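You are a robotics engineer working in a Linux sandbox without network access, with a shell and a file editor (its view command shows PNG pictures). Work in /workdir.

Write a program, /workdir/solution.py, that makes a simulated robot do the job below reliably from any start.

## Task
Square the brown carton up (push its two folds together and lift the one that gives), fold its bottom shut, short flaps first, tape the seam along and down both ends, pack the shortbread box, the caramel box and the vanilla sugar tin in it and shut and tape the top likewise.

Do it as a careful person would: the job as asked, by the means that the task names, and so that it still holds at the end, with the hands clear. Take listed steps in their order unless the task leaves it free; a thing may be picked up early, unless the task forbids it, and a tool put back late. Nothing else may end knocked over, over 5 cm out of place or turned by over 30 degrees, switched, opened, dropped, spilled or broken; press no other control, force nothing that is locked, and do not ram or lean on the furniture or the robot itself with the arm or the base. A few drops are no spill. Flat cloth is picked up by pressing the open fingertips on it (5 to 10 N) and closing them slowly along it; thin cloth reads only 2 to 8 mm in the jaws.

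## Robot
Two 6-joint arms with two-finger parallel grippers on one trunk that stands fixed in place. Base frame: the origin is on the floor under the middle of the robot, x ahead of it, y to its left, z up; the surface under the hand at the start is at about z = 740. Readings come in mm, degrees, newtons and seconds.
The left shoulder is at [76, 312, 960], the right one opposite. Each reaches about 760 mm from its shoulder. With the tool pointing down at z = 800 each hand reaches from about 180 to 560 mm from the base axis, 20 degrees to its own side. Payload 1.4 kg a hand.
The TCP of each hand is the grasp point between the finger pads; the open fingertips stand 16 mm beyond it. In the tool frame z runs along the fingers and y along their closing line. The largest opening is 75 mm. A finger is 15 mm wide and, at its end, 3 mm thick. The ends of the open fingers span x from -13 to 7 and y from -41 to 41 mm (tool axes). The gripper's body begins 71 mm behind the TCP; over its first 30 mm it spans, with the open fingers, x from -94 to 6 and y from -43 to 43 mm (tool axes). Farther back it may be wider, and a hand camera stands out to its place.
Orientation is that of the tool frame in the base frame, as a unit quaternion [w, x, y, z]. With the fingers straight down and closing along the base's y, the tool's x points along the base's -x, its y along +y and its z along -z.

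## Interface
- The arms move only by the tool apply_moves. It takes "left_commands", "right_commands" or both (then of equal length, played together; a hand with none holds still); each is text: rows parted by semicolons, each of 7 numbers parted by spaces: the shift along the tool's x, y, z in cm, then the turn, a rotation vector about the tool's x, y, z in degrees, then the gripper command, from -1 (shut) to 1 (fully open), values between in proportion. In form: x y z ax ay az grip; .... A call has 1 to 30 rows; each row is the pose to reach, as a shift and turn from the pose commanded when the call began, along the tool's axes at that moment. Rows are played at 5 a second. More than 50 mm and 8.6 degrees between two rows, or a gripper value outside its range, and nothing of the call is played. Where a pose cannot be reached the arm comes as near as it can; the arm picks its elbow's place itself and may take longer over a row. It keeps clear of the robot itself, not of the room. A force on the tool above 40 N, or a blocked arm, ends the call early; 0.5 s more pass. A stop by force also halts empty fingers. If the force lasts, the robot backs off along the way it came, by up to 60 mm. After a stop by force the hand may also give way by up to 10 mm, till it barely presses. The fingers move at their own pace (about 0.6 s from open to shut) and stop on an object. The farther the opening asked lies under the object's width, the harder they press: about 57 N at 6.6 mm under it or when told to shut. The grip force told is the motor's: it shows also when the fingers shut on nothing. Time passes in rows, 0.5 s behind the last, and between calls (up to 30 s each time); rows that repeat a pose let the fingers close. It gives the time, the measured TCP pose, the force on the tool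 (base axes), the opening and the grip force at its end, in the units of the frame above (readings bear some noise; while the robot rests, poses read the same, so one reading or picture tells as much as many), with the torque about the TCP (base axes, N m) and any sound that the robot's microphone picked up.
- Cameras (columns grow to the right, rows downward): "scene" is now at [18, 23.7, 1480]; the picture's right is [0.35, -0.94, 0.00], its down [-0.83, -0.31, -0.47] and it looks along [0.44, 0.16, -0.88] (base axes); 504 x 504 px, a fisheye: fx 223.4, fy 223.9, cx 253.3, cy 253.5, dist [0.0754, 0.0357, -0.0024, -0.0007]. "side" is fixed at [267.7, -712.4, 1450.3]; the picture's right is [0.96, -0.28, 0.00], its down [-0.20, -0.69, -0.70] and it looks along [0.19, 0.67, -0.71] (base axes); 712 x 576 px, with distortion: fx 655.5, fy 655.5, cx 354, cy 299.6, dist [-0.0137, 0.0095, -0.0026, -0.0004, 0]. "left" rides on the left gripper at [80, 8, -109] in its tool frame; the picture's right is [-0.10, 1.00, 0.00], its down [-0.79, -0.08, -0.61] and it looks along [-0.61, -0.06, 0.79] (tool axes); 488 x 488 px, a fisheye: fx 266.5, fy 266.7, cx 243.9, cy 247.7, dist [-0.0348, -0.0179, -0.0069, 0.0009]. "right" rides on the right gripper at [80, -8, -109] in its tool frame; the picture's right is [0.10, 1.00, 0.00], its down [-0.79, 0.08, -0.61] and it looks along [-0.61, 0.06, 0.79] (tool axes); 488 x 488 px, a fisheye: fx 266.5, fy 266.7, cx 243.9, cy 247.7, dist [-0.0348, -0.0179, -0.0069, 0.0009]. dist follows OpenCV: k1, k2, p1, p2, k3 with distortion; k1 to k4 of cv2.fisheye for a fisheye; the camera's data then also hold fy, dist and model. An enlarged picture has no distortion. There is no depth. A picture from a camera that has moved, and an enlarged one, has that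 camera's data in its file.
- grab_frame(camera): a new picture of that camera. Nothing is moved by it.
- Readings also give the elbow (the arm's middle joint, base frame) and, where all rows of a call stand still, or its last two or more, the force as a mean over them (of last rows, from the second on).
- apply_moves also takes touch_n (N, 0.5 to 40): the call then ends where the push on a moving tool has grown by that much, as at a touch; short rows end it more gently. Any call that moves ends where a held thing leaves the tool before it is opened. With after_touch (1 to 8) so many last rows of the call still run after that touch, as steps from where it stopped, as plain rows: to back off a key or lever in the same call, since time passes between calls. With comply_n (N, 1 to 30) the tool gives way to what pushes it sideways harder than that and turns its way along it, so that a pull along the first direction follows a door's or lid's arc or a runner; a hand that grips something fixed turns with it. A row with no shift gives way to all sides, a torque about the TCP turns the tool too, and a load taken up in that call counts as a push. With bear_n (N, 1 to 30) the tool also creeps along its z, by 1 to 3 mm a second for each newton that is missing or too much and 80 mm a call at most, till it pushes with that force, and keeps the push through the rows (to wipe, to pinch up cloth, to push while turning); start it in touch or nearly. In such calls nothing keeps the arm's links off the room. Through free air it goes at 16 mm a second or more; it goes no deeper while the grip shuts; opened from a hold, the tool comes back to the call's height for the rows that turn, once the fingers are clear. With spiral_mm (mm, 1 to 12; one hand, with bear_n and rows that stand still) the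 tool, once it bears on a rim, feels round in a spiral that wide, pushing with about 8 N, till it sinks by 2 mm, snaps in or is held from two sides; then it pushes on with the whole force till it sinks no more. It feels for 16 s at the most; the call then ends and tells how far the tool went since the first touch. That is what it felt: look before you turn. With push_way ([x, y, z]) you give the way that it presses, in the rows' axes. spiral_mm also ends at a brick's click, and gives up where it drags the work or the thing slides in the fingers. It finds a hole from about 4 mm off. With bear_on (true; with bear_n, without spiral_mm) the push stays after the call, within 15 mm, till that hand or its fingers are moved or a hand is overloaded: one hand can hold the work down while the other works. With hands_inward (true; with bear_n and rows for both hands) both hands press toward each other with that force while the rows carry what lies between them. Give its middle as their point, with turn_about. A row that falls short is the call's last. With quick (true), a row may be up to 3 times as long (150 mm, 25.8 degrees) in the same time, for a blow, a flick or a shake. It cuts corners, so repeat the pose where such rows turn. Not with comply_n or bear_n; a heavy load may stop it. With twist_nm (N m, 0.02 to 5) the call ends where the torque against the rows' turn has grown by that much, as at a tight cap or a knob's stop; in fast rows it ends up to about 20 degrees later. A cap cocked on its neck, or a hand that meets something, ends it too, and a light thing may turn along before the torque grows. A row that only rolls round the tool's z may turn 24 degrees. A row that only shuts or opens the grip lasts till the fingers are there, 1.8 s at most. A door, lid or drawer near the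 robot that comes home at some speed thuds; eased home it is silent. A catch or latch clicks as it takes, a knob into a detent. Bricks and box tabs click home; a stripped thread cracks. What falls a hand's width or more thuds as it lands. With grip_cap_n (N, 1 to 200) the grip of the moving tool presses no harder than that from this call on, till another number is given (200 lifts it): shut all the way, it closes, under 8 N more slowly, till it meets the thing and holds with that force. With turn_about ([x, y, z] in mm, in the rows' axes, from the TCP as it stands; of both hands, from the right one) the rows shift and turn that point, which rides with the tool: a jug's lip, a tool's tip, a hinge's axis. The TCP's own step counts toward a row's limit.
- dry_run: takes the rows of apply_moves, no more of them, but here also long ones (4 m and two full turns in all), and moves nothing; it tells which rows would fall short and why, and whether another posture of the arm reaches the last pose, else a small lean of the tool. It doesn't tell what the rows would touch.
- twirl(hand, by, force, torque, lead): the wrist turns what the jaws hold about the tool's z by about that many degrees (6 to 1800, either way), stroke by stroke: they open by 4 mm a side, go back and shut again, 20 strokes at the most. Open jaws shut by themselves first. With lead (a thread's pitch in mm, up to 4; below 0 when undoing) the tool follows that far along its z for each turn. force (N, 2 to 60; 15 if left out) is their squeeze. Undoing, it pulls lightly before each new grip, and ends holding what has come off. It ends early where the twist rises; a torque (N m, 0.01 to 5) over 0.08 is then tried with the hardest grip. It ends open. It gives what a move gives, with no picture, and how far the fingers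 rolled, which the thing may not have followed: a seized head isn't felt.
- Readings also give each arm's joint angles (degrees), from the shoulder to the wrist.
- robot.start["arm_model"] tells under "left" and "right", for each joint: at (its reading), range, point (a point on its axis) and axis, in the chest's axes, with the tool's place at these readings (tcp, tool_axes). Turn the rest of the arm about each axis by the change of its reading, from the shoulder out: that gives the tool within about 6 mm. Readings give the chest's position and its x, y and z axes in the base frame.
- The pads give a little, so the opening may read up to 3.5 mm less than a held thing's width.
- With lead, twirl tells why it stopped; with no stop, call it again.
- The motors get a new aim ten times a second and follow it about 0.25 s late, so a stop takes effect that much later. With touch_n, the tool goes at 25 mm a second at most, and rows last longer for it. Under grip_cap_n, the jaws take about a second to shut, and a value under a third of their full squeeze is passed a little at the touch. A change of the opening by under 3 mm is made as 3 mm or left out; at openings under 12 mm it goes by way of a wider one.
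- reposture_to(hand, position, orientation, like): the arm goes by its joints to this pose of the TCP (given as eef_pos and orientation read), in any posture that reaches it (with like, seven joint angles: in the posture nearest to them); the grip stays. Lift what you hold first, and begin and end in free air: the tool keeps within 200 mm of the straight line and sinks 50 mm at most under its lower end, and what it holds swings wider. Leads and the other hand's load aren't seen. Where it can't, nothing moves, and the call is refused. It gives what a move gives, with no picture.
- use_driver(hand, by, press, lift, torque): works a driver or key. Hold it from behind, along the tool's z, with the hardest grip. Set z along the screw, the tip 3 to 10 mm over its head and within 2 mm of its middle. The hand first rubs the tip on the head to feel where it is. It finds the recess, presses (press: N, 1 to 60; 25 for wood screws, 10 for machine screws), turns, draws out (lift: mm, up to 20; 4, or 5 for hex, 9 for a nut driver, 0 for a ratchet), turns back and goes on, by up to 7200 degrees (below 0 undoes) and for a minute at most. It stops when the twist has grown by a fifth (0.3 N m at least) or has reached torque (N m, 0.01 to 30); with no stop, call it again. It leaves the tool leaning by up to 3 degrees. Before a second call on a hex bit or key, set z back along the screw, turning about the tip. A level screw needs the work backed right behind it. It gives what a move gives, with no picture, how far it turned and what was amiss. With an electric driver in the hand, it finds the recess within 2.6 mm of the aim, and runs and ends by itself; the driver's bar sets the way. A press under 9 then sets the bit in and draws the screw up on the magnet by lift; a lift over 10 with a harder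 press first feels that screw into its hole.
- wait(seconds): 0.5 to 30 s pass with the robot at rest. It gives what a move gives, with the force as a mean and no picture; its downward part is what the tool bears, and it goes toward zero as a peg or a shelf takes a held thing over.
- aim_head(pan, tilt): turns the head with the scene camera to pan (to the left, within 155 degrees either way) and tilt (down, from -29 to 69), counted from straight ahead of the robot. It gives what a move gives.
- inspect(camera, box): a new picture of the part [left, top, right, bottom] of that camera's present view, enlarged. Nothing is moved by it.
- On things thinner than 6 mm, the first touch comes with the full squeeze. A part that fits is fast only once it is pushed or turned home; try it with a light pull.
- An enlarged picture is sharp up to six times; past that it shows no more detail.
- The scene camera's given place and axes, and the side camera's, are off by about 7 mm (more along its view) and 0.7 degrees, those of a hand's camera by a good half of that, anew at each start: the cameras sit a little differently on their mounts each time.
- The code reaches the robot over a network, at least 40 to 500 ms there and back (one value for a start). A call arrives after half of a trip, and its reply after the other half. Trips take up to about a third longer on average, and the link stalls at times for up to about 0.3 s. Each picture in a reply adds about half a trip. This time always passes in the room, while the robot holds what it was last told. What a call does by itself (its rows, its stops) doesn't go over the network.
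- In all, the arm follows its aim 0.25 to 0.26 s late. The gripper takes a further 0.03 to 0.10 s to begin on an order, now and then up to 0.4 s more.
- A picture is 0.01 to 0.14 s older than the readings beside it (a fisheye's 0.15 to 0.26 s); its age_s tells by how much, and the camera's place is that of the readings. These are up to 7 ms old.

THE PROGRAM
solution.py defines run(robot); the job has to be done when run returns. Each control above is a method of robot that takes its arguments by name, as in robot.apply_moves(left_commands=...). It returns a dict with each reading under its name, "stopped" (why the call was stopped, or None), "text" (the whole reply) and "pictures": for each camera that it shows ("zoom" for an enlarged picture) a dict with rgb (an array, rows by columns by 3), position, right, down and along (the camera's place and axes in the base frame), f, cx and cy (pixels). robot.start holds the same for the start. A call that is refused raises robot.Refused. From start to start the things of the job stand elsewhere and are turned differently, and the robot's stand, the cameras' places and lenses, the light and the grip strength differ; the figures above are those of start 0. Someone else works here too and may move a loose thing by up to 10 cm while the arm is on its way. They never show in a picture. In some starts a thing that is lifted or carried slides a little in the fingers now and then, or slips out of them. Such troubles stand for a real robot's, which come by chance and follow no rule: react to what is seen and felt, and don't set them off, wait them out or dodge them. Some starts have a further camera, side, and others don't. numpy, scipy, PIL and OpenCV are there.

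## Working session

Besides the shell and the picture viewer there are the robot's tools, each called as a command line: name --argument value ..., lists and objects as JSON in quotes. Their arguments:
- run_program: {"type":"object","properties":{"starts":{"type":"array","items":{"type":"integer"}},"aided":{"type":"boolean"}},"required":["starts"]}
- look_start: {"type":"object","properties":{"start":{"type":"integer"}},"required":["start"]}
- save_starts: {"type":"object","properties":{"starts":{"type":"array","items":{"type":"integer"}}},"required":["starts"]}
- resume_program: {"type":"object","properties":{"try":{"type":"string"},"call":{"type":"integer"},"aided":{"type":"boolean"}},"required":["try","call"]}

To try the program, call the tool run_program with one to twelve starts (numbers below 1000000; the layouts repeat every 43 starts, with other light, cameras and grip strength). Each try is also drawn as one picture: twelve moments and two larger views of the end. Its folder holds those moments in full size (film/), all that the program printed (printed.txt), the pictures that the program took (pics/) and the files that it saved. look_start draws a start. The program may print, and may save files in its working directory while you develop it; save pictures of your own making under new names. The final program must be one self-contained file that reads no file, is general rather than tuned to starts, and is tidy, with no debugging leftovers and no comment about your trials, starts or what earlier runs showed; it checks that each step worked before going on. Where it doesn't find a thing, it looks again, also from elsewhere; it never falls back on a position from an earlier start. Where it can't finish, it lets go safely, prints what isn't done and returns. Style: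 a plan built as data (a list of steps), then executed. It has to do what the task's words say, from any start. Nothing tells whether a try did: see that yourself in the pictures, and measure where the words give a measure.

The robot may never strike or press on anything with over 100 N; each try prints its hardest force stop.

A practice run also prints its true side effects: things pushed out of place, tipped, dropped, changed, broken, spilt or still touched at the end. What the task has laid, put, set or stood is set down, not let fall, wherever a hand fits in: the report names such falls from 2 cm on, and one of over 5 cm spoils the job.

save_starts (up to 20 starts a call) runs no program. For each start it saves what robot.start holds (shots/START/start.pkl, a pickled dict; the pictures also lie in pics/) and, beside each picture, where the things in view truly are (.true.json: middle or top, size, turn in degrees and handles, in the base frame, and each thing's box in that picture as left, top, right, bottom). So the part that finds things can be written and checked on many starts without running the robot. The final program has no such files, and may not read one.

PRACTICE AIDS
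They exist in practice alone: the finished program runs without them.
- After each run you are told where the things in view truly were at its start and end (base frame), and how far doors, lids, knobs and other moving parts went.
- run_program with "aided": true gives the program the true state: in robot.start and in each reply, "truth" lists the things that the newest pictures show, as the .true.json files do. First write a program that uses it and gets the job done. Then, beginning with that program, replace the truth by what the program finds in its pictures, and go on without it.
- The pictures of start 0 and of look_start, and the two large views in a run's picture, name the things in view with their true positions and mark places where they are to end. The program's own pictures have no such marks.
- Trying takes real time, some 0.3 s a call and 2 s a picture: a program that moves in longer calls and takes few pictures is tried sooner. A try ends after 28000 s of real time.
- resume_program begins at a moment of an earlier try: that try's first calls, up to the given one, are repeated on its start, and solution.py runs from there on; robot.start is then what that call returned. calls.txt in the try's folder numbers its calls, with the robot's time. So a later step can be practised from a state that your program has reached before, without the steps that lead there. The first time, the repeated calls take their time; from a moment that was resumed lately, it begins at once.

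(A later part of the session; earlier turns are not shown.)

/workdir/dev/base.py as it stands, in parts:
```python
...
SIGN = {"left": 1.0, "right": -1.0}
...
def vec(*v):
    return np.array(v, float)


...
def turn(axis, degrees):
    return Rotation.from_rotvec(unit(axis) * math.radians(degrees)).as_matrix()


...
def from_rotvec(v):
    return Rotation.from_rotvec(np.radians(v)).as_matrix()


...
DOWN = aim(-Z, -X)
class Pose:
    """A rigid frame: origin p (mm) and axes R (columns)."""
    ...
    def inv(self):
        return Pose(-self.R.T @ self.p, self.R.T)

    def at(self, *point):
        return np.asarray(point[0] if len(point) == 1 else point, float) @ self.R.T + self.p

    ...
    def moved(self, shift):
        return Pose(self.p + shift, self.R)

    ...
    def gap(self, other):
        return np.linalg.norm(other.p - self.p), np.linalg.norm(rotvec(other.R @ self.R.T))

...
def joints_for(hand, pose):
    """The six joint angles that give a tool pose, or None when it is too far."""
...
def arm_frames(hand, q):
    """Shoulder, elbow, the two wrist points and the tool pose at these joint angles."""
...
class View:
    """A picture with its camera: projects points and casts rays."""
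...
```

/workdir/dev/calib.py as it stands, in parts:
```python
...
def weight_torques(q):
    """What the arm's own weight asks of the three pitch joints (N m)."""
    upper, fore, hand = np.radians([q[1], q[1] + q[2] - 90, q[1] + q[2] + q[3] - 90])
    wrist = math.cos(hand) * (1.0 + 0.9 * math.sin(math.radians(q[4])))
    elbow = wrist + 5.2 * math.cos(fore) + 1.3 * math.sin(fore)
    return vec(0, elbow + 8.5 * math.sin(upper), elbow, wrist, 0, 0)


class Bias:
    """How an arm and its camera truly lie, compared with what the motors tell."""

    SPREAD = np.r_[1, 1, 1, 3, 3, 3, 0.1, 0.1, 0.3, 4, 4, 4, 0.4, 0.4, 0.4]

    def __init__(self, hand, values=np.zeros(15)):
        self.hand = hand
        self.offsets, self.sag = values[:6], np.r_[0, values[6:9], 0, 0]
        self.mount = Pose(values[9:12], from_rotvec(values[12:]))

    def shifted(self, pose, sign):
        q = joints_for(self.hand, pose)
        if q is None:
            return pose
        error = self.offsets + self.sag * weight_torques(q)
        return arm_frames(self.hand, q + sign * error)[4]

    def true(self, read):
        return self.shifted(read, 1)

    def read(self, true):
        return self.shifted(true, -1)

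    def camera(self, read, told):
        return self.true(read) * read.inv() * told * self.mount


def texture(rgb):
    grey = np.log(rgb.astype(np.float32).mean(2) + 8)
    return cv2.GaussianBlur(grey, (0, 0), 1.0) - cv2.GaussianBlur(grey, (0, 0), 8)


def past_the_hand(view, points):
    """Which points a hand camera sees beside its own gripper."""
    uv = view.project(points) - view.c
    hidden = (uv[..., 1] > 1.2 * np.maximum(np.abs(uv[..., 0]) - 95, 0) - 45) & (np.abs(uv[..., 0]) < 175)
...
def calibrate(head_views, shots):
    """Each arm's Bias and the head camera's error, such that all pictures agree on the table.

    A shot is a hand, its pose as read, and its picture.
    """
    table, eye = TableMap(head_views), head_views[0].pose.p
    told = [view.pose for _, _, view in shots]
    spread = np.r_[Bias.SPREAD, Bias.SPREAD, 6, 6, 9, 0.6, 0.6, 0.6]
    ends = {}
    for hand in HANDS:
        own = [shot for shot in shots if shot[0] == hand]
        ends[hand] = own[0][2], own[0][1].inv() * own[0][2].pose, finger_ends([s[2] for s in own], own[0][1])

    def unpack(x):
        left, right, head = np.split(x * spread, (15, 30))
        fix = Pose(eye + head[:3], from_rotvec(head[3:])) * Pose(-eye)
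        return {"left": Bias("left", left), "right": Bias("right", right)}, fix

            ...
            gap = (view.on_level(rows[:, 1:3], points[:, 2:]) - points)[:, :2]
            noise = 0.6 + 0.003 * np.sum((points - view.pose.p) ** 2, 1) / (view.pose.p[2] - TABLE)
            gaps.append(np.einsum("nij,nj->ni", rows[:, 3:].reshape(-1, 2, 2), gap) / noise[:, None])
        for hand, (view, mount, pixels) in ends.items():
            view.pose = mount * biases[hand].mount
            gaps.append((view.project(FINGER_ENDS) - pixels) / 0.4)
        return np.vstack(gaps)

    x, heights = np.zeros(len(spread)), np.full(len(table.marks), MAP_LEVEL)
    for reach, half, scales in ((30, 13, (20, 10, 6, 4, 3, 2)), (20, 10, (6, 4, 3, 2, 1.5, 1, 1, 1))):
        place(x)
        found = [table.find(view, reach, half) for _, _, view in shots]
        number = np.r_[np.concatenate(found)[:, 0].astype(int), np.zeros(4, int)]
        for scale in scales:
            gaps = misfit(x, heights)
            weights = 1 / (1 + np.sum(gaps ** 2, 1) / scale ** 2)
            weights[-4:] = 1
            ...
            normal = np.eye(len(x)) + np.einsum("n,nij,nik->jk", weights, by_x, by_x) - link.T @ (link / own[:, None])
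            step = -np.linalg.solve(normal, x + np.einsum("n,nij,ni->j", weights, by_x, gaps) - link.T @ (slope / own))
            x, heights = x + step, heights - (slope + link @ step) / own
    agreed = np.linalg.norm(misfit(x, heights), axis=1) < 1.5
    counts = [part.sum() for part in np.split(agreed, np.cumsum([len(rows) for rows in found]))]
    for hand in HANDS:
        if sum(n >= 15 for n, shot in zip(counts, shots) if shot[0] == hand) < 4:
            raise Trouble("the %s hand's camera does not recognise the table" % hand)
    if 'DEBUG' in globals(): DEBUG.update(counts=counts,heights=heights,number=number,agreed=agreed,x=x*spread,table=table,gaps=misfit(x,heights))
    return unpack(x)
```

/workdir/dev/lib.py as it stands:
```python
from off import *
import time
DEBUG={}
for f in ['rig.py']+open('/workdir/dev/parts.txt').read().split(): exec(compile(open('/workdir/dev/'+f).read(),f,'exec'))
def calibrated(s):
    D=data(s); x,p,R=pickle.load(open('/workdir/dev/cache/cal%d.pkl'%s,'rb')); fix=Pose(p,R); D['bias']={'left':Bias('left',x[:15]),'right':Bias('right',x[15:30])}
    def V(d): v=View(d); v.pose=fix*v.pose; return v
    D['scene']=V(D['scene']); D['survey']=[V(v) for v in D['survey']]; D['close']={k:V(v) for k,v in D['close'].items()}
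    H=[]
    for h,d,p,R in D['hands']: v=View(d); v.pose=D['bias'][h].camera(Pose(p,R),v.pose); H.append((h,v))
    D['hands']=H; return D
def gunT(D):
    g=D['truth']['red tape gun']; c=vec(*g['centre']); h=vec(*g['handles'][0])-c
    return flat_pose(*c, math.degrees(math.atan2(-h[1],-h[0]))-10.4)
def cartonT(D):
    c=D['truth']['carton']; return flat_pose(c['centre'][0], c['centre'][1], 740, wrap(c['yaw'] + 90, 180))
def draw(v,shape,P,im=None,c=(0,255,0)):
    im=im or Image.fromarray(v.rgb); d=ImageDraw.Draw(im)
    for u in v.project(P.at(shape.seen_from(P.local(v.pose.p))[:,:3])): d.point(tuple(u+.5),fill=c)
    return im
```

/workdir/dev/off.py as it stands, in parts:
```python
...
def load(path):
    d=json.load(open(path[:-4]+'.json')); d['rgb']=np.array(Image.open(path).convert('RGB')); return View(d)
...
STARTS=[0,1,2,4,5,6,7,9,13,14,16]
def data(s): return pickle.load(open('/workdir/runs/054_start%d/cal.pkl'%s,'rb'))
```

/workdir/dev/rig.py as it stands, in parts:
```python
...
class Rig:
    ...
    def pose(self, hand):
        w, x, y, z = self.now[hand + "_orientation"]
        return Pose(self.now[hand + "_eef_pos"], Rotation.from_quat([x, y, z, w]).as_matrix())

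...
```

```bash
cd /workdir/dev; cat dbg.py
```

```text
np.set_printoptions(precision=1, suppress=True, linewidth=200)
TRUTH = {}
def truth(rig, fresh=None):
    if fresh:
        rig.look(fresh)
    for t in rig.now.get('truth') or []:
        TRUTH[t['name'].replace('brown carton ', '').replace('brown ','')] = t
    return TRUTH
def fm(v,n=0): return '('+' '.join('%.*f'%(n,x) for x in v)+')'
FRAME=[Pose()]
def show(rig, tag='', hands=HANDS, st=False):
    s = '%-7s' % (tag,)
    F=FRAME[0]
    for h in hands:
        p = rig.pose(h)
        s += ' %s%s d%s F%s' % (h[0].upper(), fm(F.local(p.at(0,0,16))), fm((p.p - rig.sent[h].p)@F.R), fm(rig.force(h)@F.R))
        r=rotvec(p.R @ rig.sent[h].R.T)
        if np.abs(r).max()>1.5: s+=' dr'+fm(r@F.R)
        if 0.3<rig.opening(h)<74: s+=' o%.1f'%rig.opening(h)
    if rig.now.get('stopped'): s += ' STOP:' + str(rig.now['stopped'])[15:75]
    s+=notes(rig)
    print(s, end='' if st else '\n')
    if st: state(rig,'',keys=st)
def zoom(rig, cam, point, size):
    if cam == 'side': v = View(rig.cams[cam])
    elif cam == 'scene':
        key=tuple(np.round(rig.now['head pan, tilt']))
        if key not in HEADS: HEADS[key]=rig.look(cam)
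        v=HEADS[key]
    else: v = rig.look(cam)
    uv = v.project(np.array(point, float))
    r = size / 2 * v.f[0] / np.linalg.norm(np.array(point) - v.pose.p)
    H, W = v.rgb.shape[:2]
    a = W / H
    return rig.look(cam, [max(0, uv[0] - r * a), max(0, uv[1] - r), min(W, uv[0] + r * a), min(H, uv[1] + r)])
def state(rig, tag='', cam=None, keys=True):
    TRUTH.clear()
    T = truth(rig, cam)
    s = ' <%s> ' % tag
    if 'carton' in T: s += 'c%s y%.0f t%s ' % (fm(FRAME[0].local(T['carton']['centre'])), T['carton']['yaw'], T['carton']['tilt'])
    for k in sorted(T, key=lambda k: k.split()[::-1]):
        if 'now' in T[k]:
            n=''.join(w[0] for w in k.split()[:2])
            if (keys is True and (abs(T[k]['now'])>1 and n not in('bw','rw') or n=='lw')) or (keys is not True and n in keys):
                s += '%s=%.0f ' % (n, T[k]['now'])
    print(s)
def carton_truth(T):
    """front wall's middle; x along the tube, y to the left"""
    c = T['carton']
    return flat_pose(c['centre'][0], c['centre'][1], 740, wrap(c['yaw'] + 90, 180))
HEADS={}
def jt(rig,h):
    q=rig.joints(h); dq=joints_for(h,rig.sent[h])-q
    w=np.r_[rig.force(h),rig.now[h+'_wrist_torque']]
    print('    ',h,'dq',fm(dq,1),'tau',fm(-jacobian(h,q,rig.pose(h).p).T@w,2))
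def enc(o):
    if isinstance(o, Pose): return 'Pose(%r,%r)' % (o.p.tolist(), o.R.tolist())
    if isinstance(o, np.ndarray): return 'np.array(%r)' % (o.tolist(),)
    if isinstance(o, dict): return '{' + ','.join('%s:%s' % (enc(k), enc(v)) for k, v in o.items()) + '}'
    if isinstance(o, list): return '[' + ','.join(map(enc, o)) + ']'
    if isinstance(o, tuple): return '(' + ''.join(enc(v) + ',' for v in o) + ')'
    if isinstance(o, (np.floating, np.integer, np.bool_)): return repr(o.item())
    if o is None or isinstance(o, (int, float, str, bool)): return repr(o)
    return 'None'
CALLS=[0]
_call=Rig.call
def _counted(self,name,**a):
    r=_call(self,name,**a); CALLS[0]+=1; return r
Rig.call=_counted
def ck(rig, name, W=None):
    cams={k:{a:(b if a!='rgb' else None) for a,b in v.items()} for k,v in rig.cams.items()}
    with open('ck_%s.txt' % name, 'w') as f:
        f.write(enc(dict(calls=CALLS[0], sent=rig.sent, jaw=rig.jaw, frame=FRAME[0], cams=cams, W=W)))
    print('ck', name, CALLS[0])
def boot(robot):
    rig = Rig(robot); W = {}
    if 'RESUME' in globals():
        CALLS[0]=RESUME['calls']; rig.sent=RESUME['sent']; rig.jaw=RESUME['jaw']; FRAME[0]=RESUME['frame']; rig.cams=RESUME['cams']; W=RESUME['W'] or {}
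        if 'side' in rig.cams: rig.cams['side']['rgb']=np.zeros((576,712,3),np.uint8)
    else:
        rig.cams = robot.start['pictures']
    return rig, W
def gun_truth(rig):
    g=truth(rig)['red tape gun']; c=vec(*g['centre']); h=vec(*g['handles'][0])-c
    return flat_pose(*c, math.degrees(math.atan2(-h[1],-h[0]))-10.4)
def gun_err(rig,G,hand='right'):
    """true centre and handle against those that the hand implies, in the gun's axes"""
    g=truth(rig)['red tape gun']; P=rig.pose(hand)*G.inv()
    return 'gun dc%s dh%s tilt %s'%(fm(P.local(g['centre'])),fm(P.local(g['handles'][0])-vec(-93,-17,0)),g['tilt'])
def ggrip(beta,ag,flip=True,c0=0):
    c,s=math.cos(math.radians(beta)),math.sin(math.radians(beta))
    return Pose((ag,-18,c0),aim((s,0,-c),(c,0,s) if flip else (-c,0,-s)))
def gunat(S,s,z,g):
    c,n=math.cos(math.radians(g)),math.sin(math.radians(g))
    a=-vec(c,0,n); b=vec(-n,0,c); R=np.column_stack([a,b,np.cross(a,b)])
    return S*Pose(vec(s,0,z)-R@vec(143,-52,0),R)
def gcmd(P,G,force=(0,0,0)):
    return pressing('right',P*G,np.array(force,float),P.at(143,-52,0),(4.3,P.at(35,0,0)))
def gshow(rig,S,G,tag=''):
    P=rig.pose('right')*G.inv(); g=truth(rig).get('red tape gun')
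    s='%-6s roller%s g%.0f F%s'%(tag,fm(S.local(P.at(143,-52,0))),math.degrees(math.atan2(-P.R[2,0],-P.R[:,0]@S.R[:,0])),fm(rig.force('right')@S.R))
    if g: s+=' dc%s dh%s t%s'%(fm(P.local(g['centre'])),fm(P.local(g['handles'][0])-vec(-93,-17,0)),g['tilt'])
    if rig.now.get('stopped'): s += ' STOP:' + str(rig.now['stopped'])[15:75]
    print(s+notes(rig),'room %.0f'%clearance(rig.arm('right'),(),rig.arm('left'))[0])
def ktruth(rig):
    T=truth(rig)
    g=lambda n:vec(*T[n]['centre']) if n in T else None
    l,r,b,f=g('left wall'),g('right wall'),g('back wall'),g('carton')
    c=(l+r)/2; x=unit(l-r); y=b-c if b is not None else c-f; y=unit(y-x*(x@y))
    return Pose(c,np.column_stack([x,y,np.cross(x,y)]))
def paddle(hand,F,half,w,cone=35,dz=0,out=0):
    """F: y along the squeeze, x forward"""
    s=SIGN[hand]; u=-s*Y
    wv=vec(math.cos(math.radians(w)),0,-math.sin(math.radians(w)))
    z=math.cos(math.radians(cone))*u+math.sin(math.radians(cone))*wv
    return F*Pose(-u*(half+4+out)-16*z+dz*Z,aim(z,Y))
def kerr(rig,P,tag=''):
    k=ktruth(rig); print(tag,'c',fm(P.local(k.p)),'r',fm(rotvec(P.R.T@k.R)),end=''); state(rig)
def poke(S,n,half,a,r,R,off=0):
    n=S.R@vec(*n,0); t=np.cross(Z,n)
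    c,s=math.cos(math.radians(a)),math.sin(math.radians(a))
    Q=S.p+n*(half-r*s)+Z*r*c+t*off+(n*c+Z*s)*3
    return Pose(Q-R@vec(0,0,16),R)
def struth(rig):
    T=truth(rig); g=lambda n:vec(*T[n]['centre'])
    if 'left wall' in T and 'right wall' in T: c=(g('left wall')+g('right wall'))/2
    elif 'carton' in T and 'back wall' in T: c=(g('carton')+g('back wall'))/2
    else: c=vec(*g('inside')[:2],g('carton')[2])
    return flat_pose(*c[:2],c[2]+50.5,T['carton']['yaw']%180)
def cam(h,S,n,half,a,f,lean=0,side=0,off=0,r=55,s=20):
    """back edge or tip on the flap at angle a"""
    n=S.R@vec(*n,0); t=np.cross(Z,n)
    R=turn(n,side)@turn(t,lean)@aim(-Z,n)
    c,sn=math.cos(math.radians(a)),math.sin(math.radians(a))
    early=a<52
    rr=75 if early else r
    Q=S.p+n*(half-rr*sn)+Z*rr*c+t*off+(n*c+Z*sn)*2
    pt=vec(-7-s*0.79,0,16-s*0.62) if early else vec(np.interp(a,[75,105],[-7,7]),0,16)
    return pressing(h,Pose(Q-R@pt,R),-f*Z,Q)
def arc(h,S,n,half,a,r,R,f=0,off=0,out=0):
    n=S.R@vec(*n,0); t=np.cross(Z,n)
    c,s=math.cos(math.radians(a)),math.sin(math.radians(a)); nn=n*c+Z*s
    Q=S.p+n*(half-r*s)+Z*r*c+t*off+nn*(2+out)
    l=-nn@R; pt=vec(np.clip(l[0]*20,-7,7),np.clip(l[1]*10,-3,3),16)
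    return pressing(h,Pose(Q-R@pt,R),-f*nn,Q)
def back(S,h,a,lean,fw,f=0,s=22,r=58,off=12,up=0):
    n=S.R[:,0]*SIGN[h]; t=np.cross(Z,n)
    R=turn(S.R[:,0],-fw)@turn(t,-lean)@aim(-Z,n)
    c,sn=math.cos(math.radians(a)),math.sin(math.radians(a))
    early=a<52+lean
    rr=75 if early else r
    Q=S.p+n*(110-rr*sn)+Z*(rr*c+up)-S.R[:,1]*off
    return pressing(h,Pose(Q-R@(vec(-7-s*.79,0,16-s*.62) if early else vec(-7,0,16)),R),-f*Z,Q)
def nearflap(S,h,a,lean,f=0,s=22,r=58,off=0,up=0,side=30):
    n=-S.R[:,1]*np.sign(S.R[0,1]); t=np.cross(Z,n)
    R=turn(n,SIGN[h]*side)@turn(t,-lean)@aim(-Z,n)
    c,sn=math.cos(math.radians(a)),math.sin(math.radians(a))
    early=a<52+lean
    rr=75 if early else r
    Q=S.p+n*(77-rr*sn)+Z*(rr*c+up+3)+S.R[:,0]*off
    return pressing(h,Pose(Q-R@(vec(-7-s*.79,0,16-s*.62) if early else vec(-7,0,16)),R),-f*Z,Q)
def farflap(S,h,a,pitch,f=0,s=22,r=58,off=0,up=0,toe=20):
    n=S.R[:,1]*np.sign(S.R[0,1]); t=np.cross(Z,n)
    R=turn(Z,-SIGN[h]*toe)@turn(t,pitch)@aim(n,t*SIGN[h])
    c,sn=math.cos(math.radians(a)),math.sin(math.radians(a))
    early=a<90-(pitch-28)
    rr=75 if early else r
    Q=S.p+n*(77-rr*sn)+Z*(rr*c+up+3)+S.R[:,0]*off
    low=-np.sign(R[2,1])
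    return pressing(h,Pose(Q-R@(vec(0,low*(3+s*.47),16-s*.88) if early else vec(0,3*low,16)),R),-f*Z,Q)
def gun_balls(G):
    b=np.array([(a,-18,0,17) for a in range(-140,-10,25)]+[(43+32*math.cos(t),6+32*math.sin(t),c,24) for t in np.arange(8)*math.pi/4 for c in(-8,8)]+[(a,bb,c,14) for a,bb in((100,-35),(125,-35),(140,-49)) for c in(-16,16)],float)
    return np.c_[G.local(b[:,:3]),b[:,3]]
def holdp(S,s,z,f,pitch=60):
    R=S.R@turn(Y,90-pitch)@aim(-Z,X)
    return pressing('left',Pose(S.at(s,0,z)-R@vec(5,0,16),R),-f*Z)
def regrip(rig,G):
    g=truth(rig)['red tape gun']; P=rig.pose('right')*G.inv()
    c=P.local(g['centre']); h=P.local(g['handles'][0])-c
    R=Rotation.align_vectors([unit(h)],[unit((-93,-17,0))])[0].as_matrix()
    return Pose(c,R).inv()*G

def notes(rig):
    return ''.join(' ['+l[:110]+']' for l in rig.now['text'].split('\n') if any(w in l for w in ('heard','reach','leant','slid','slip','left the')))
def eye(hand,position,target):
    cam=Pose((80,8*SIGN[hand],-109),aim((-.61,-.06*SIGN[hand],.79),(.79,0,.61)))
    d=unit(np.array(target)-position); R=aim(d,-Z if abs(d[2])<.95 else -X)
    return max((Pose(position,turn(d,a)@R)*cam.inv() for a in range(-120,121,15)),key=lambda p:min(margin(hand,p),25)-0.05*np.linalg.norm(rotvec((p*cam).R@R.T)))
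```

```bash
cd /workdir/dev; cat cal6.py; echo ------; cat cal4.py | head -60; ls cache
```

```text
from cal5 import *
if __name__=='__main__':
    A=[(s,h) for s in STARTS for h in HANDS]
    R=Pool(2).map(fitarm,[a+('pt',) for a in A]); Xs=np.array([r[0] for r in R]); pickle.dump(Xs,open('cache/xs.pkl','wb'))
    np.set_printoptions(precision=1)
    for (s,h),x in zip(A,Xs):
        st=data(s)['start']; w,a,b,c=st[h+'_orientation']; P=Pose(st[h+'_eef_pos'],Rotation.from_quat([a,b,c,w]).as_matrix()); q=joints_for(h,P)
        e=lambda P:model(h,joints_for(h,P),x).p-P.p
        print(s,h[0],'off',x[:6],'t',x[15:18],'start',P.p.round(),e(P),'mid',e(Pose((400,SIGN[h]*200,800),DOWN)),e(Pose((400,0,800),DOWN)))
    for z in (760,850,950):
      for xx in (300,400):
        print(z,xx,*[np.std([(model(h,joints_for(h,P),x).p-P.p)*(1,SIGN[h],1) for (s,h),x in zip(A,Xs) for P in [Pose((xx,SIGN[h]*y,z),DOWN)]],axis=0) for y in (0,150,300,450)])
------
import os; os.environ['OMP_NUM_THREADS']='1'; os.environ['OPENBLAS_NUM_THREADS']='1'
from lib import *
import cal1
def truefix():
    F=pickle.load(open('cache/rawfits.pkl','rb')); S=list(F)
    def res(x):
        o=[x[:4]/5]
        for i,s in enumerate(S):
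            h=x[4+6*i:10+6*i]; o.append(h/(4,4,7,.5,.5,.5))
            for n,e,p,yaw,t,ty in F[s]:
                d=from_rotvec(h[3:])@(p-e); q=e+h[:3]+d*(p[2]-e[2]-h[2])/d[2]
                o.append((q-t)[:2]-(x[:2] if n=='c' else x[2:4] if n=='g' else 0))
        return np.concatenate(o)
    r=optimize.least_squares(res,np.zeros(4+6*len(S)),loss='soft_l1',f_scale=1.5); print('model offsets',r.x[:4])
    return {s:r.x[4+6*i:10+6*i] for i,s in enumerate(S)}
def collect(s,h6):
    D=data(s); V=[View(v) for v in D['survey']]; eye=V[0].pose.p; fix=Pose(eye+h6[:3],from_rotvec(h6[3:]))*Pose(-eye)
    for v in V: v.pose=fix*v.pose
    T={t['name']:t for t in D['truth'].values()}; tm=TableMap(V)
    H,ok=cal1.heightmap(T,tm.points[...,0],tm.points[...,1]); tm.points[...,2]=H; tm.image[:]=0
    for v in V[::-1]:
        sh=ndimage.binary_erosion(v.shows(tm.points),iterations=4); tm.image[sh]=texture(v.sample(tm.points))[sh]
    ok&=tm.image!=0; ok&=tm.points[...,0]>315
    c=cv2.goodFeaturesToTrack(tm.image,800,0.002,7,mask=cv2.erode(ok.astype(np.uint8),np.ones((7,7))),blockSize=9); tm.cells=c[:,0,::-1].astype(int); tm.marks=tm.points[tuple(tm.cells.T)]
    shots=[(h,Pose(p,R),View(v)) for h,v,p,R in D['hands']]
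    if s==14:
        d='/workdir/runs/053_start14/'; K=pickle.load(open(d+'cal.pkl','rb'))[5:]
        shots+=[(k['cam'],Pose(*k['tcp'][k['cam']]),load(f)) for f,k in zip([f for f in sorted(glob.glob(d+'pics/*.png')) if ('left' in f or 'right' in f) and '000_' not in f],K)]
    ends={}
    for h in HANDS: own=[k for k in shots if k[0]==h]; ends[h]=finger_ends([k[2] for k in own],own[0][1])
    x=pickle.load(open('cache/cal%d.pkl'%s,'rb'))[0]; B={'left':Bias('left',x[:15]),'right':Bias('right',x[15:30])}; O=[]
    for h,read,v in shots:
        mount=read.inv()*v.pose; v.pose=B[h].camera(read,v.pose); rows=tm.find(v,22,10); v.rgb=None
        if len(rows)>8: O.append((h,joints_for(h,read),mount,v,tm.marks[rows[:,0].astype(int)],rows[:,1:3],rows[:,3:].reshape(-1,2,2)))
    return O,ends
if __name__=='__main__':
    TF=truefix()
    for s in STARTS: print(s,TF[s],'fitted',pickle.load(open('cache/cal%d.pkl'%s,'rb'))[0][30:])
    pickle.dump((TF,{s:collect(s,TF[s]) for s in STARTS}),open('cache/obs.pkl','wb'))
cal0.pkl
cal1.pkl
cal13.pkl
cal14.pkl
cal16.pkl
cal2.pkl
cal4.pkl
cal5.pkl
cal6.pkl
cal7.pkl
cal9.pkl
obs.pkl
rawfits.pkl
xs.pkl
```

```bash
cd /workdir/dev; cat cal5.py; python3 - <<'E'
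import pickle,numpy as np
np.set_printoptions(precision=2,suppress=True,linewidth=200)
X=pickle.load(open('cache/xs.pkl','rb')); print(X.shape); print('L',X[::2].mean(0)); print('R',X[1::2].mean(0)); print('sdL',X[::2].std(0)); print('sdR',X[1::2].std(0))
E
```

```text
from cal4 import *
from multiprocessing import Pool
TF,OBS=pickle.load(open('cache/obs.pkl','rb'))
def model(h,q,x):
    g=weight_torques(q); dq=x[:6]+np.r_[0,x[6:9],0,0]*g; dq[4]+=x[20]*math.sin(math.radians(q[1]+q[2]+q[3]-90))*math.cos(math.radians(q[4]))
    dq+=x[21:27]*(q-(25,10,110,45,90,0))/100
    b=arm_base(h); return Pose(b+x[15:18],from_rotvec(np.r_[x[18:20],0]))*Pose(-b)*arm_frames(h,q+dq)[4]
def fitarm(a):
    s,h,terms=a; O=[o for o in OBS[s][0] if o[0]==h]; ends=OBS[s][1][h]
    sp=np.r_[2,2,2,3,3,3,.3,.3,1,5,5,5,.5,.5,.5,[8*('p' in terms)]*3,[1*('t' in terms)]*2,1*('w' in terms),[1*('s' in terms)]*6]+1e-7
    def res(z):
        x=z*sp; m=Pose(x[9:12],from_rotvec(x[12:15])); out=[]
        for _,q,mount,v,P,uv,W in O:
            v.pose=model(h,q,x)*mount*m; noise=0.6+0.003*np.sum((P-v.pose.p)**2,1)/(v.pose.p[2]-TABLE)
            out.append((np.einsum('nij,nj->ni',W,(v.on_level(uv,P[:,2:])-P)[:,:2])/noise[:,None]).ravel())
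        v.pose=mount*m; e=((v.project(FINGER_ENDS)-ends)/.5).ravel()
        return np.concatenate(out),e
    z=np.zeros(27)
    for f in (15,8,4,2,1.5,1,1,1,1):
        r,e=res(z); w=np.repeat(1/(1+(r.reshape(-1,2)**2).sum(1)/f**2),2); J=np.array([np.concatenate(res(z+d*.01))-np.r_[r,e] for d in np.eye(27)]).T/.01; w=np.r_[w,1,1,1,1]
        z-=np.linalg.solve(np.eye(27)+J.T@(J*w[:,None]),z+J.T@(w*np.r_[r,e]))
    r,e=res(z); return z*sp,np.log1p((r.reshape(-1,2)**2).sum(1)).mean(),len(r)//2
if __name__=='__main__':
    A=[(s,h) for s in STARTS for h in HANDS]
    for terms in ('','p','t','pt','w','s','ptws'):
        R=Pool(2).map(fitarm,[a+(terms,) for a in A]); Xs=np.array([r[0] for r in R]); np.set_printoptions(precision=2)
        print(terms or '-','cost %.3f'%np.mean([r[1] for r in R]),'n',np.mean([r[2] for r in R]).round())
        if terms in('','ptws'): print('  mean',Xs.mean(0),'\n  sd',Xs.std(0))
        np.set_printoptions(precision=1)
        if terms=='pt':
            for i in range(0,len(A),2): print('   ',A[i][0],'L',Xs[i,0].round(1),Xs[i,15:20],'R',Xs[i+1,0].round(1),Xs[i+1,15:20])
(22, 27)
L [-0.5  -0.7   1.53 -0.31 -0.67 -0.2   0.08 -0.17  0.5  -0.37  0.95 -1.6  -0.13 -0.07  0.2   2.06 -2.65 -1.4   0.33 -0.57  0.   -0.    0.   -0.    0.   -0.   -0.  ]
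R [ 0.33 -0.58  1.63  0.79  0.25  0.34  0.07 -0.19  0.54  0.48  0.6  -4.06 -0.1   0.08  0.01  9.28 -1.62 -2.91 -0.33 -0.59  0.   -0.   -0.   -0.    0.   -0.   -0.  ]
sdL [0.53 0.46 0.46 1.77 1.42 2.73 0.02 0.06 0.17 1.89 2.08 4.84 0.19 0.34 0.26 6.92 3.53 2.45 0.2  0.32 0.   0.   0.   0.   0.   0.   0.  ]
sdR [0.45 0.91 0.65 2.21 1.47 1.78 0.02 0.09 0.21 1.97 2.74 5.02 0.36 0.39 0.24 8.31 2.43 3.6  0.27 0.61 0.   0.   0.   0.   0.   0.   0.  ]
```

```bash
cd /workdir/dev; python3 - <<'E'
s=open('calib.py').read()
a=s.index('class Bias:'); b=s.index('def texture')
s=s[:a]+'''class Bias:
    """How an arm and its camera truly lie, compared with what the motors tell.

    The values, in units of their spread, are the joints' offsets, their sag, the mount's tilt,
    the error left at the pose where the readings were zeroed, and the camera's shift and turn.
    """

    USUAL = np.r_[0, -0.6, 1.6, 0, 0, 0, 0.075, -0.18, 0.5, 0.3, -0.6, 1.5, 0, -1, np.zeros(6)]
    SPREAD = np.r_[0.6, 0.7, 0.6, 2.2, 1.6, 2.4, 0.03, 0.08, 0.2, 0.25, 0.4, 2, 2, 2, 2.5, 2.5, 5, 0.35, 0.35, 0.35]

    def __init__(self, hand, values=np.zeros(20)):
        self.hand, self.values = hand, values
        self.offsets, sag, tilt, rest, shift, swing = np.split(self.USUAL + self.SPREAD * values, (6, 9, 11, 14, 17))
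        self.sag = np.r_[0, sag, 0, 0]
        self.mount = Pose(shift, from_rotvec(swing))
        self.base = Pose(R=from_rotvec((SIGN[hand] * tilt[0], tilt[1], 0)))
        zeroed = Pose((400, SIGN[hand] * 325, 800), DOWN)
        self.base = self.base.moved(zeroed.p + rest - self.true(zeroed).p)

    def error(self, q):
        return self.offsets + self.sag * weight_torques(q)

    def true(self, read):
        q = joints_for(self.hand, read)
        return read if q is None else self.base * arm_frames(self.hand, q + self.error(q))[4]

    def read(self, true):
        q = joints_for(self.hand, self.base.inv() * true)
        return true if q is None else arm_frames(self.hand, q - self.error(q - self.error(q)))[4]

    def camera(self, read, told):
        return self.true(read) * read.inv() * told * self.mount


'''+s[b:]
s=s.replace("spread = np.r_[Bias.SPREAD, Bias.SPREAD, 6, 6, 9, 0.6, 0.6, 0.6]\n    ends","ends")
s=s.replace("""left, right, head = np.split(x * spread, (15, 30))
        fix = Pose(eye + head[:3], from_rotvec(head[3:])) * Pose(-eye)""","""left, right, shift, swing = np.split(x, (20, 40, 43))
        fix = Pose(eye + shift * (4, 4, 7), from_rotvec(0.5 * swing)) * Pose(-eye)""")
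s=s.replace("np.zeros(len(spread))","np.zeros(46)").replace("x=x*spread","x=x")
open('calib.py','w').write(s)
s=open('lib.py').read()
s=s.replace("x[:15]","x[:20]").replace("x[15:30]","x[20:40]")
open('lib.py','w').write(s)
E
cat > tcal.py <<'E'
import os; os.environ['OMP_NUM_THREADS']='1'; os.environ['OPENBLAS_NUM_THREADS']='1'
from lib import *
from multiprocessing import Pool
TF=pickle.load(open('cache/obs.pkl','rb'))[0]
def one(s):
    D=data(s); t=time.time(); V=[View(v) for v in D['survey']]; eye=V[0].pose.p
    b,fix=calibrate(V,[(h,Pose(p,R),View(v)) for h,v,p,R in D['hands']])
    x=DEBUG['x']; pickle.dump((x,fix.p,fix.R),open('/workdir/dev/cache/cal%d.pkl'%s,'wb'))
    o='%2d t%.0f n%d min%d med%.2f |x|%.1f '%(s,time.time()-t,DEBUG['agreed'].sum(),min(DEBUG['counts'][:-1]),np.median(np.linalg.norm(DEBUG['gaps'],axis=1)),np.sqrt((x**2).mean()))
    h6=TF[s]; tf=Pose(eye+h6[:3],from_rotvec(h6[3:]))*Pose(-eye)
    def land(f,p): e=f.at(eye); d=f.at(p)-e; return e+d*(740-e[2])/d[2]
    for p in ((420,-150,740),(420,-500,740),(420,200,740)): o+=' %s'%(land(fix,vec(*p))-land(tf,vec(*p)))[:2]
    for h,p,R in D['touch']: P=Pose(p,R); o+=' %s z %.1f->%.1f'%(h[0],P.at(0,0,16)[2]-740,b[h].true(P).at(0,0,16)[2]-740)
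    P=Pose((450,-100,850),DOWN); o+=' rt %.2f'%b['right'].true(b['right'].read(P)).gap(P)[0]
    return o
if __name__=='__main__':
    for o in Pool(2).imap(one,STARTS): print(o)
E
python3 tcal.py
```

```text
 0 t9 n866 min15 med0.60 |x|0.6  [-2.3  0.6] [-2.9  0.1] [-1.6  1.9] l z 4.9->-3.9 r z -0.2->-3.1 rt 0.00
 1 t8 n635 min19 med0.70 |x|0.7  [-2.4 -0.9] [-3.8 -0.2] [-1.1 -1.5] l z 1.0->-2.9 r z -0.8->-4.0 rt 0.00
 2 t8 n1027 min14 med0.61 |x|1.2  [-4.8  1.5] [-8.7  6.1] [-1.  -0.9] l z 0.0->-7.4 r z 8.9->-0.2 rt 0.00
 4 t8 n1143 min14 med0.66 |x|0.9  [-1.3  0.3] [-4.2  0.2] [1.6 1.9] l z 6.8->-3.6 rt 0.00
 5 t8 n577 min12 med0.79 |x|0.9  [-4.4  1.9] [-7.   3.4] [-1.8  0.5] l z 0.5->-4.1 r z 0.5->-6.4 rt 0.00
 6 t8 n852 min11 med0.72 |x|1.1  [-6.8  1.7] [-8.8  5.5] [-4.8 -2.2] l z 18.1->4.4 r z -0.4->-9.0 rt 0.00
 7 t8 n949 min26 med0.62 |x|0.7  [-1.7  0.7] [-2.9  1.4] [-0.5  0.5] l z 1.9->-3.5 r z 0.1->-4.4 rt 0.00
 9 t8 n894 min15 med0.63 |x|1.0  [-4.6  0.8] [-7.8  4.1] [-1.3  0.3] l z 33.2->26.6 r z -0.2->-6.2 rt 0.00
13 t8 n776 min4 med0.58 |x|0.7  [-2.   1.9] [-3.   2.8] [-1.   1.4] l z 2.8->-4.2 r z 9.2->3.1 rt 0.00
14 t8 n477 min7 med0.71 |x|1.0  [-6.1  1.4] [-9.8  4.1] [-2.4  0.2] l z -4.4->-5.5 r z -0.8->-7.0 rt 0.01
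16 t8 n668 min6 med0.66 |x|0.7  [-3.4  1.4] [-5.8  2.3] [-1.1  0.5] l z 4.7->1.4 r z 0.2->-5.1 rt 0.00
```

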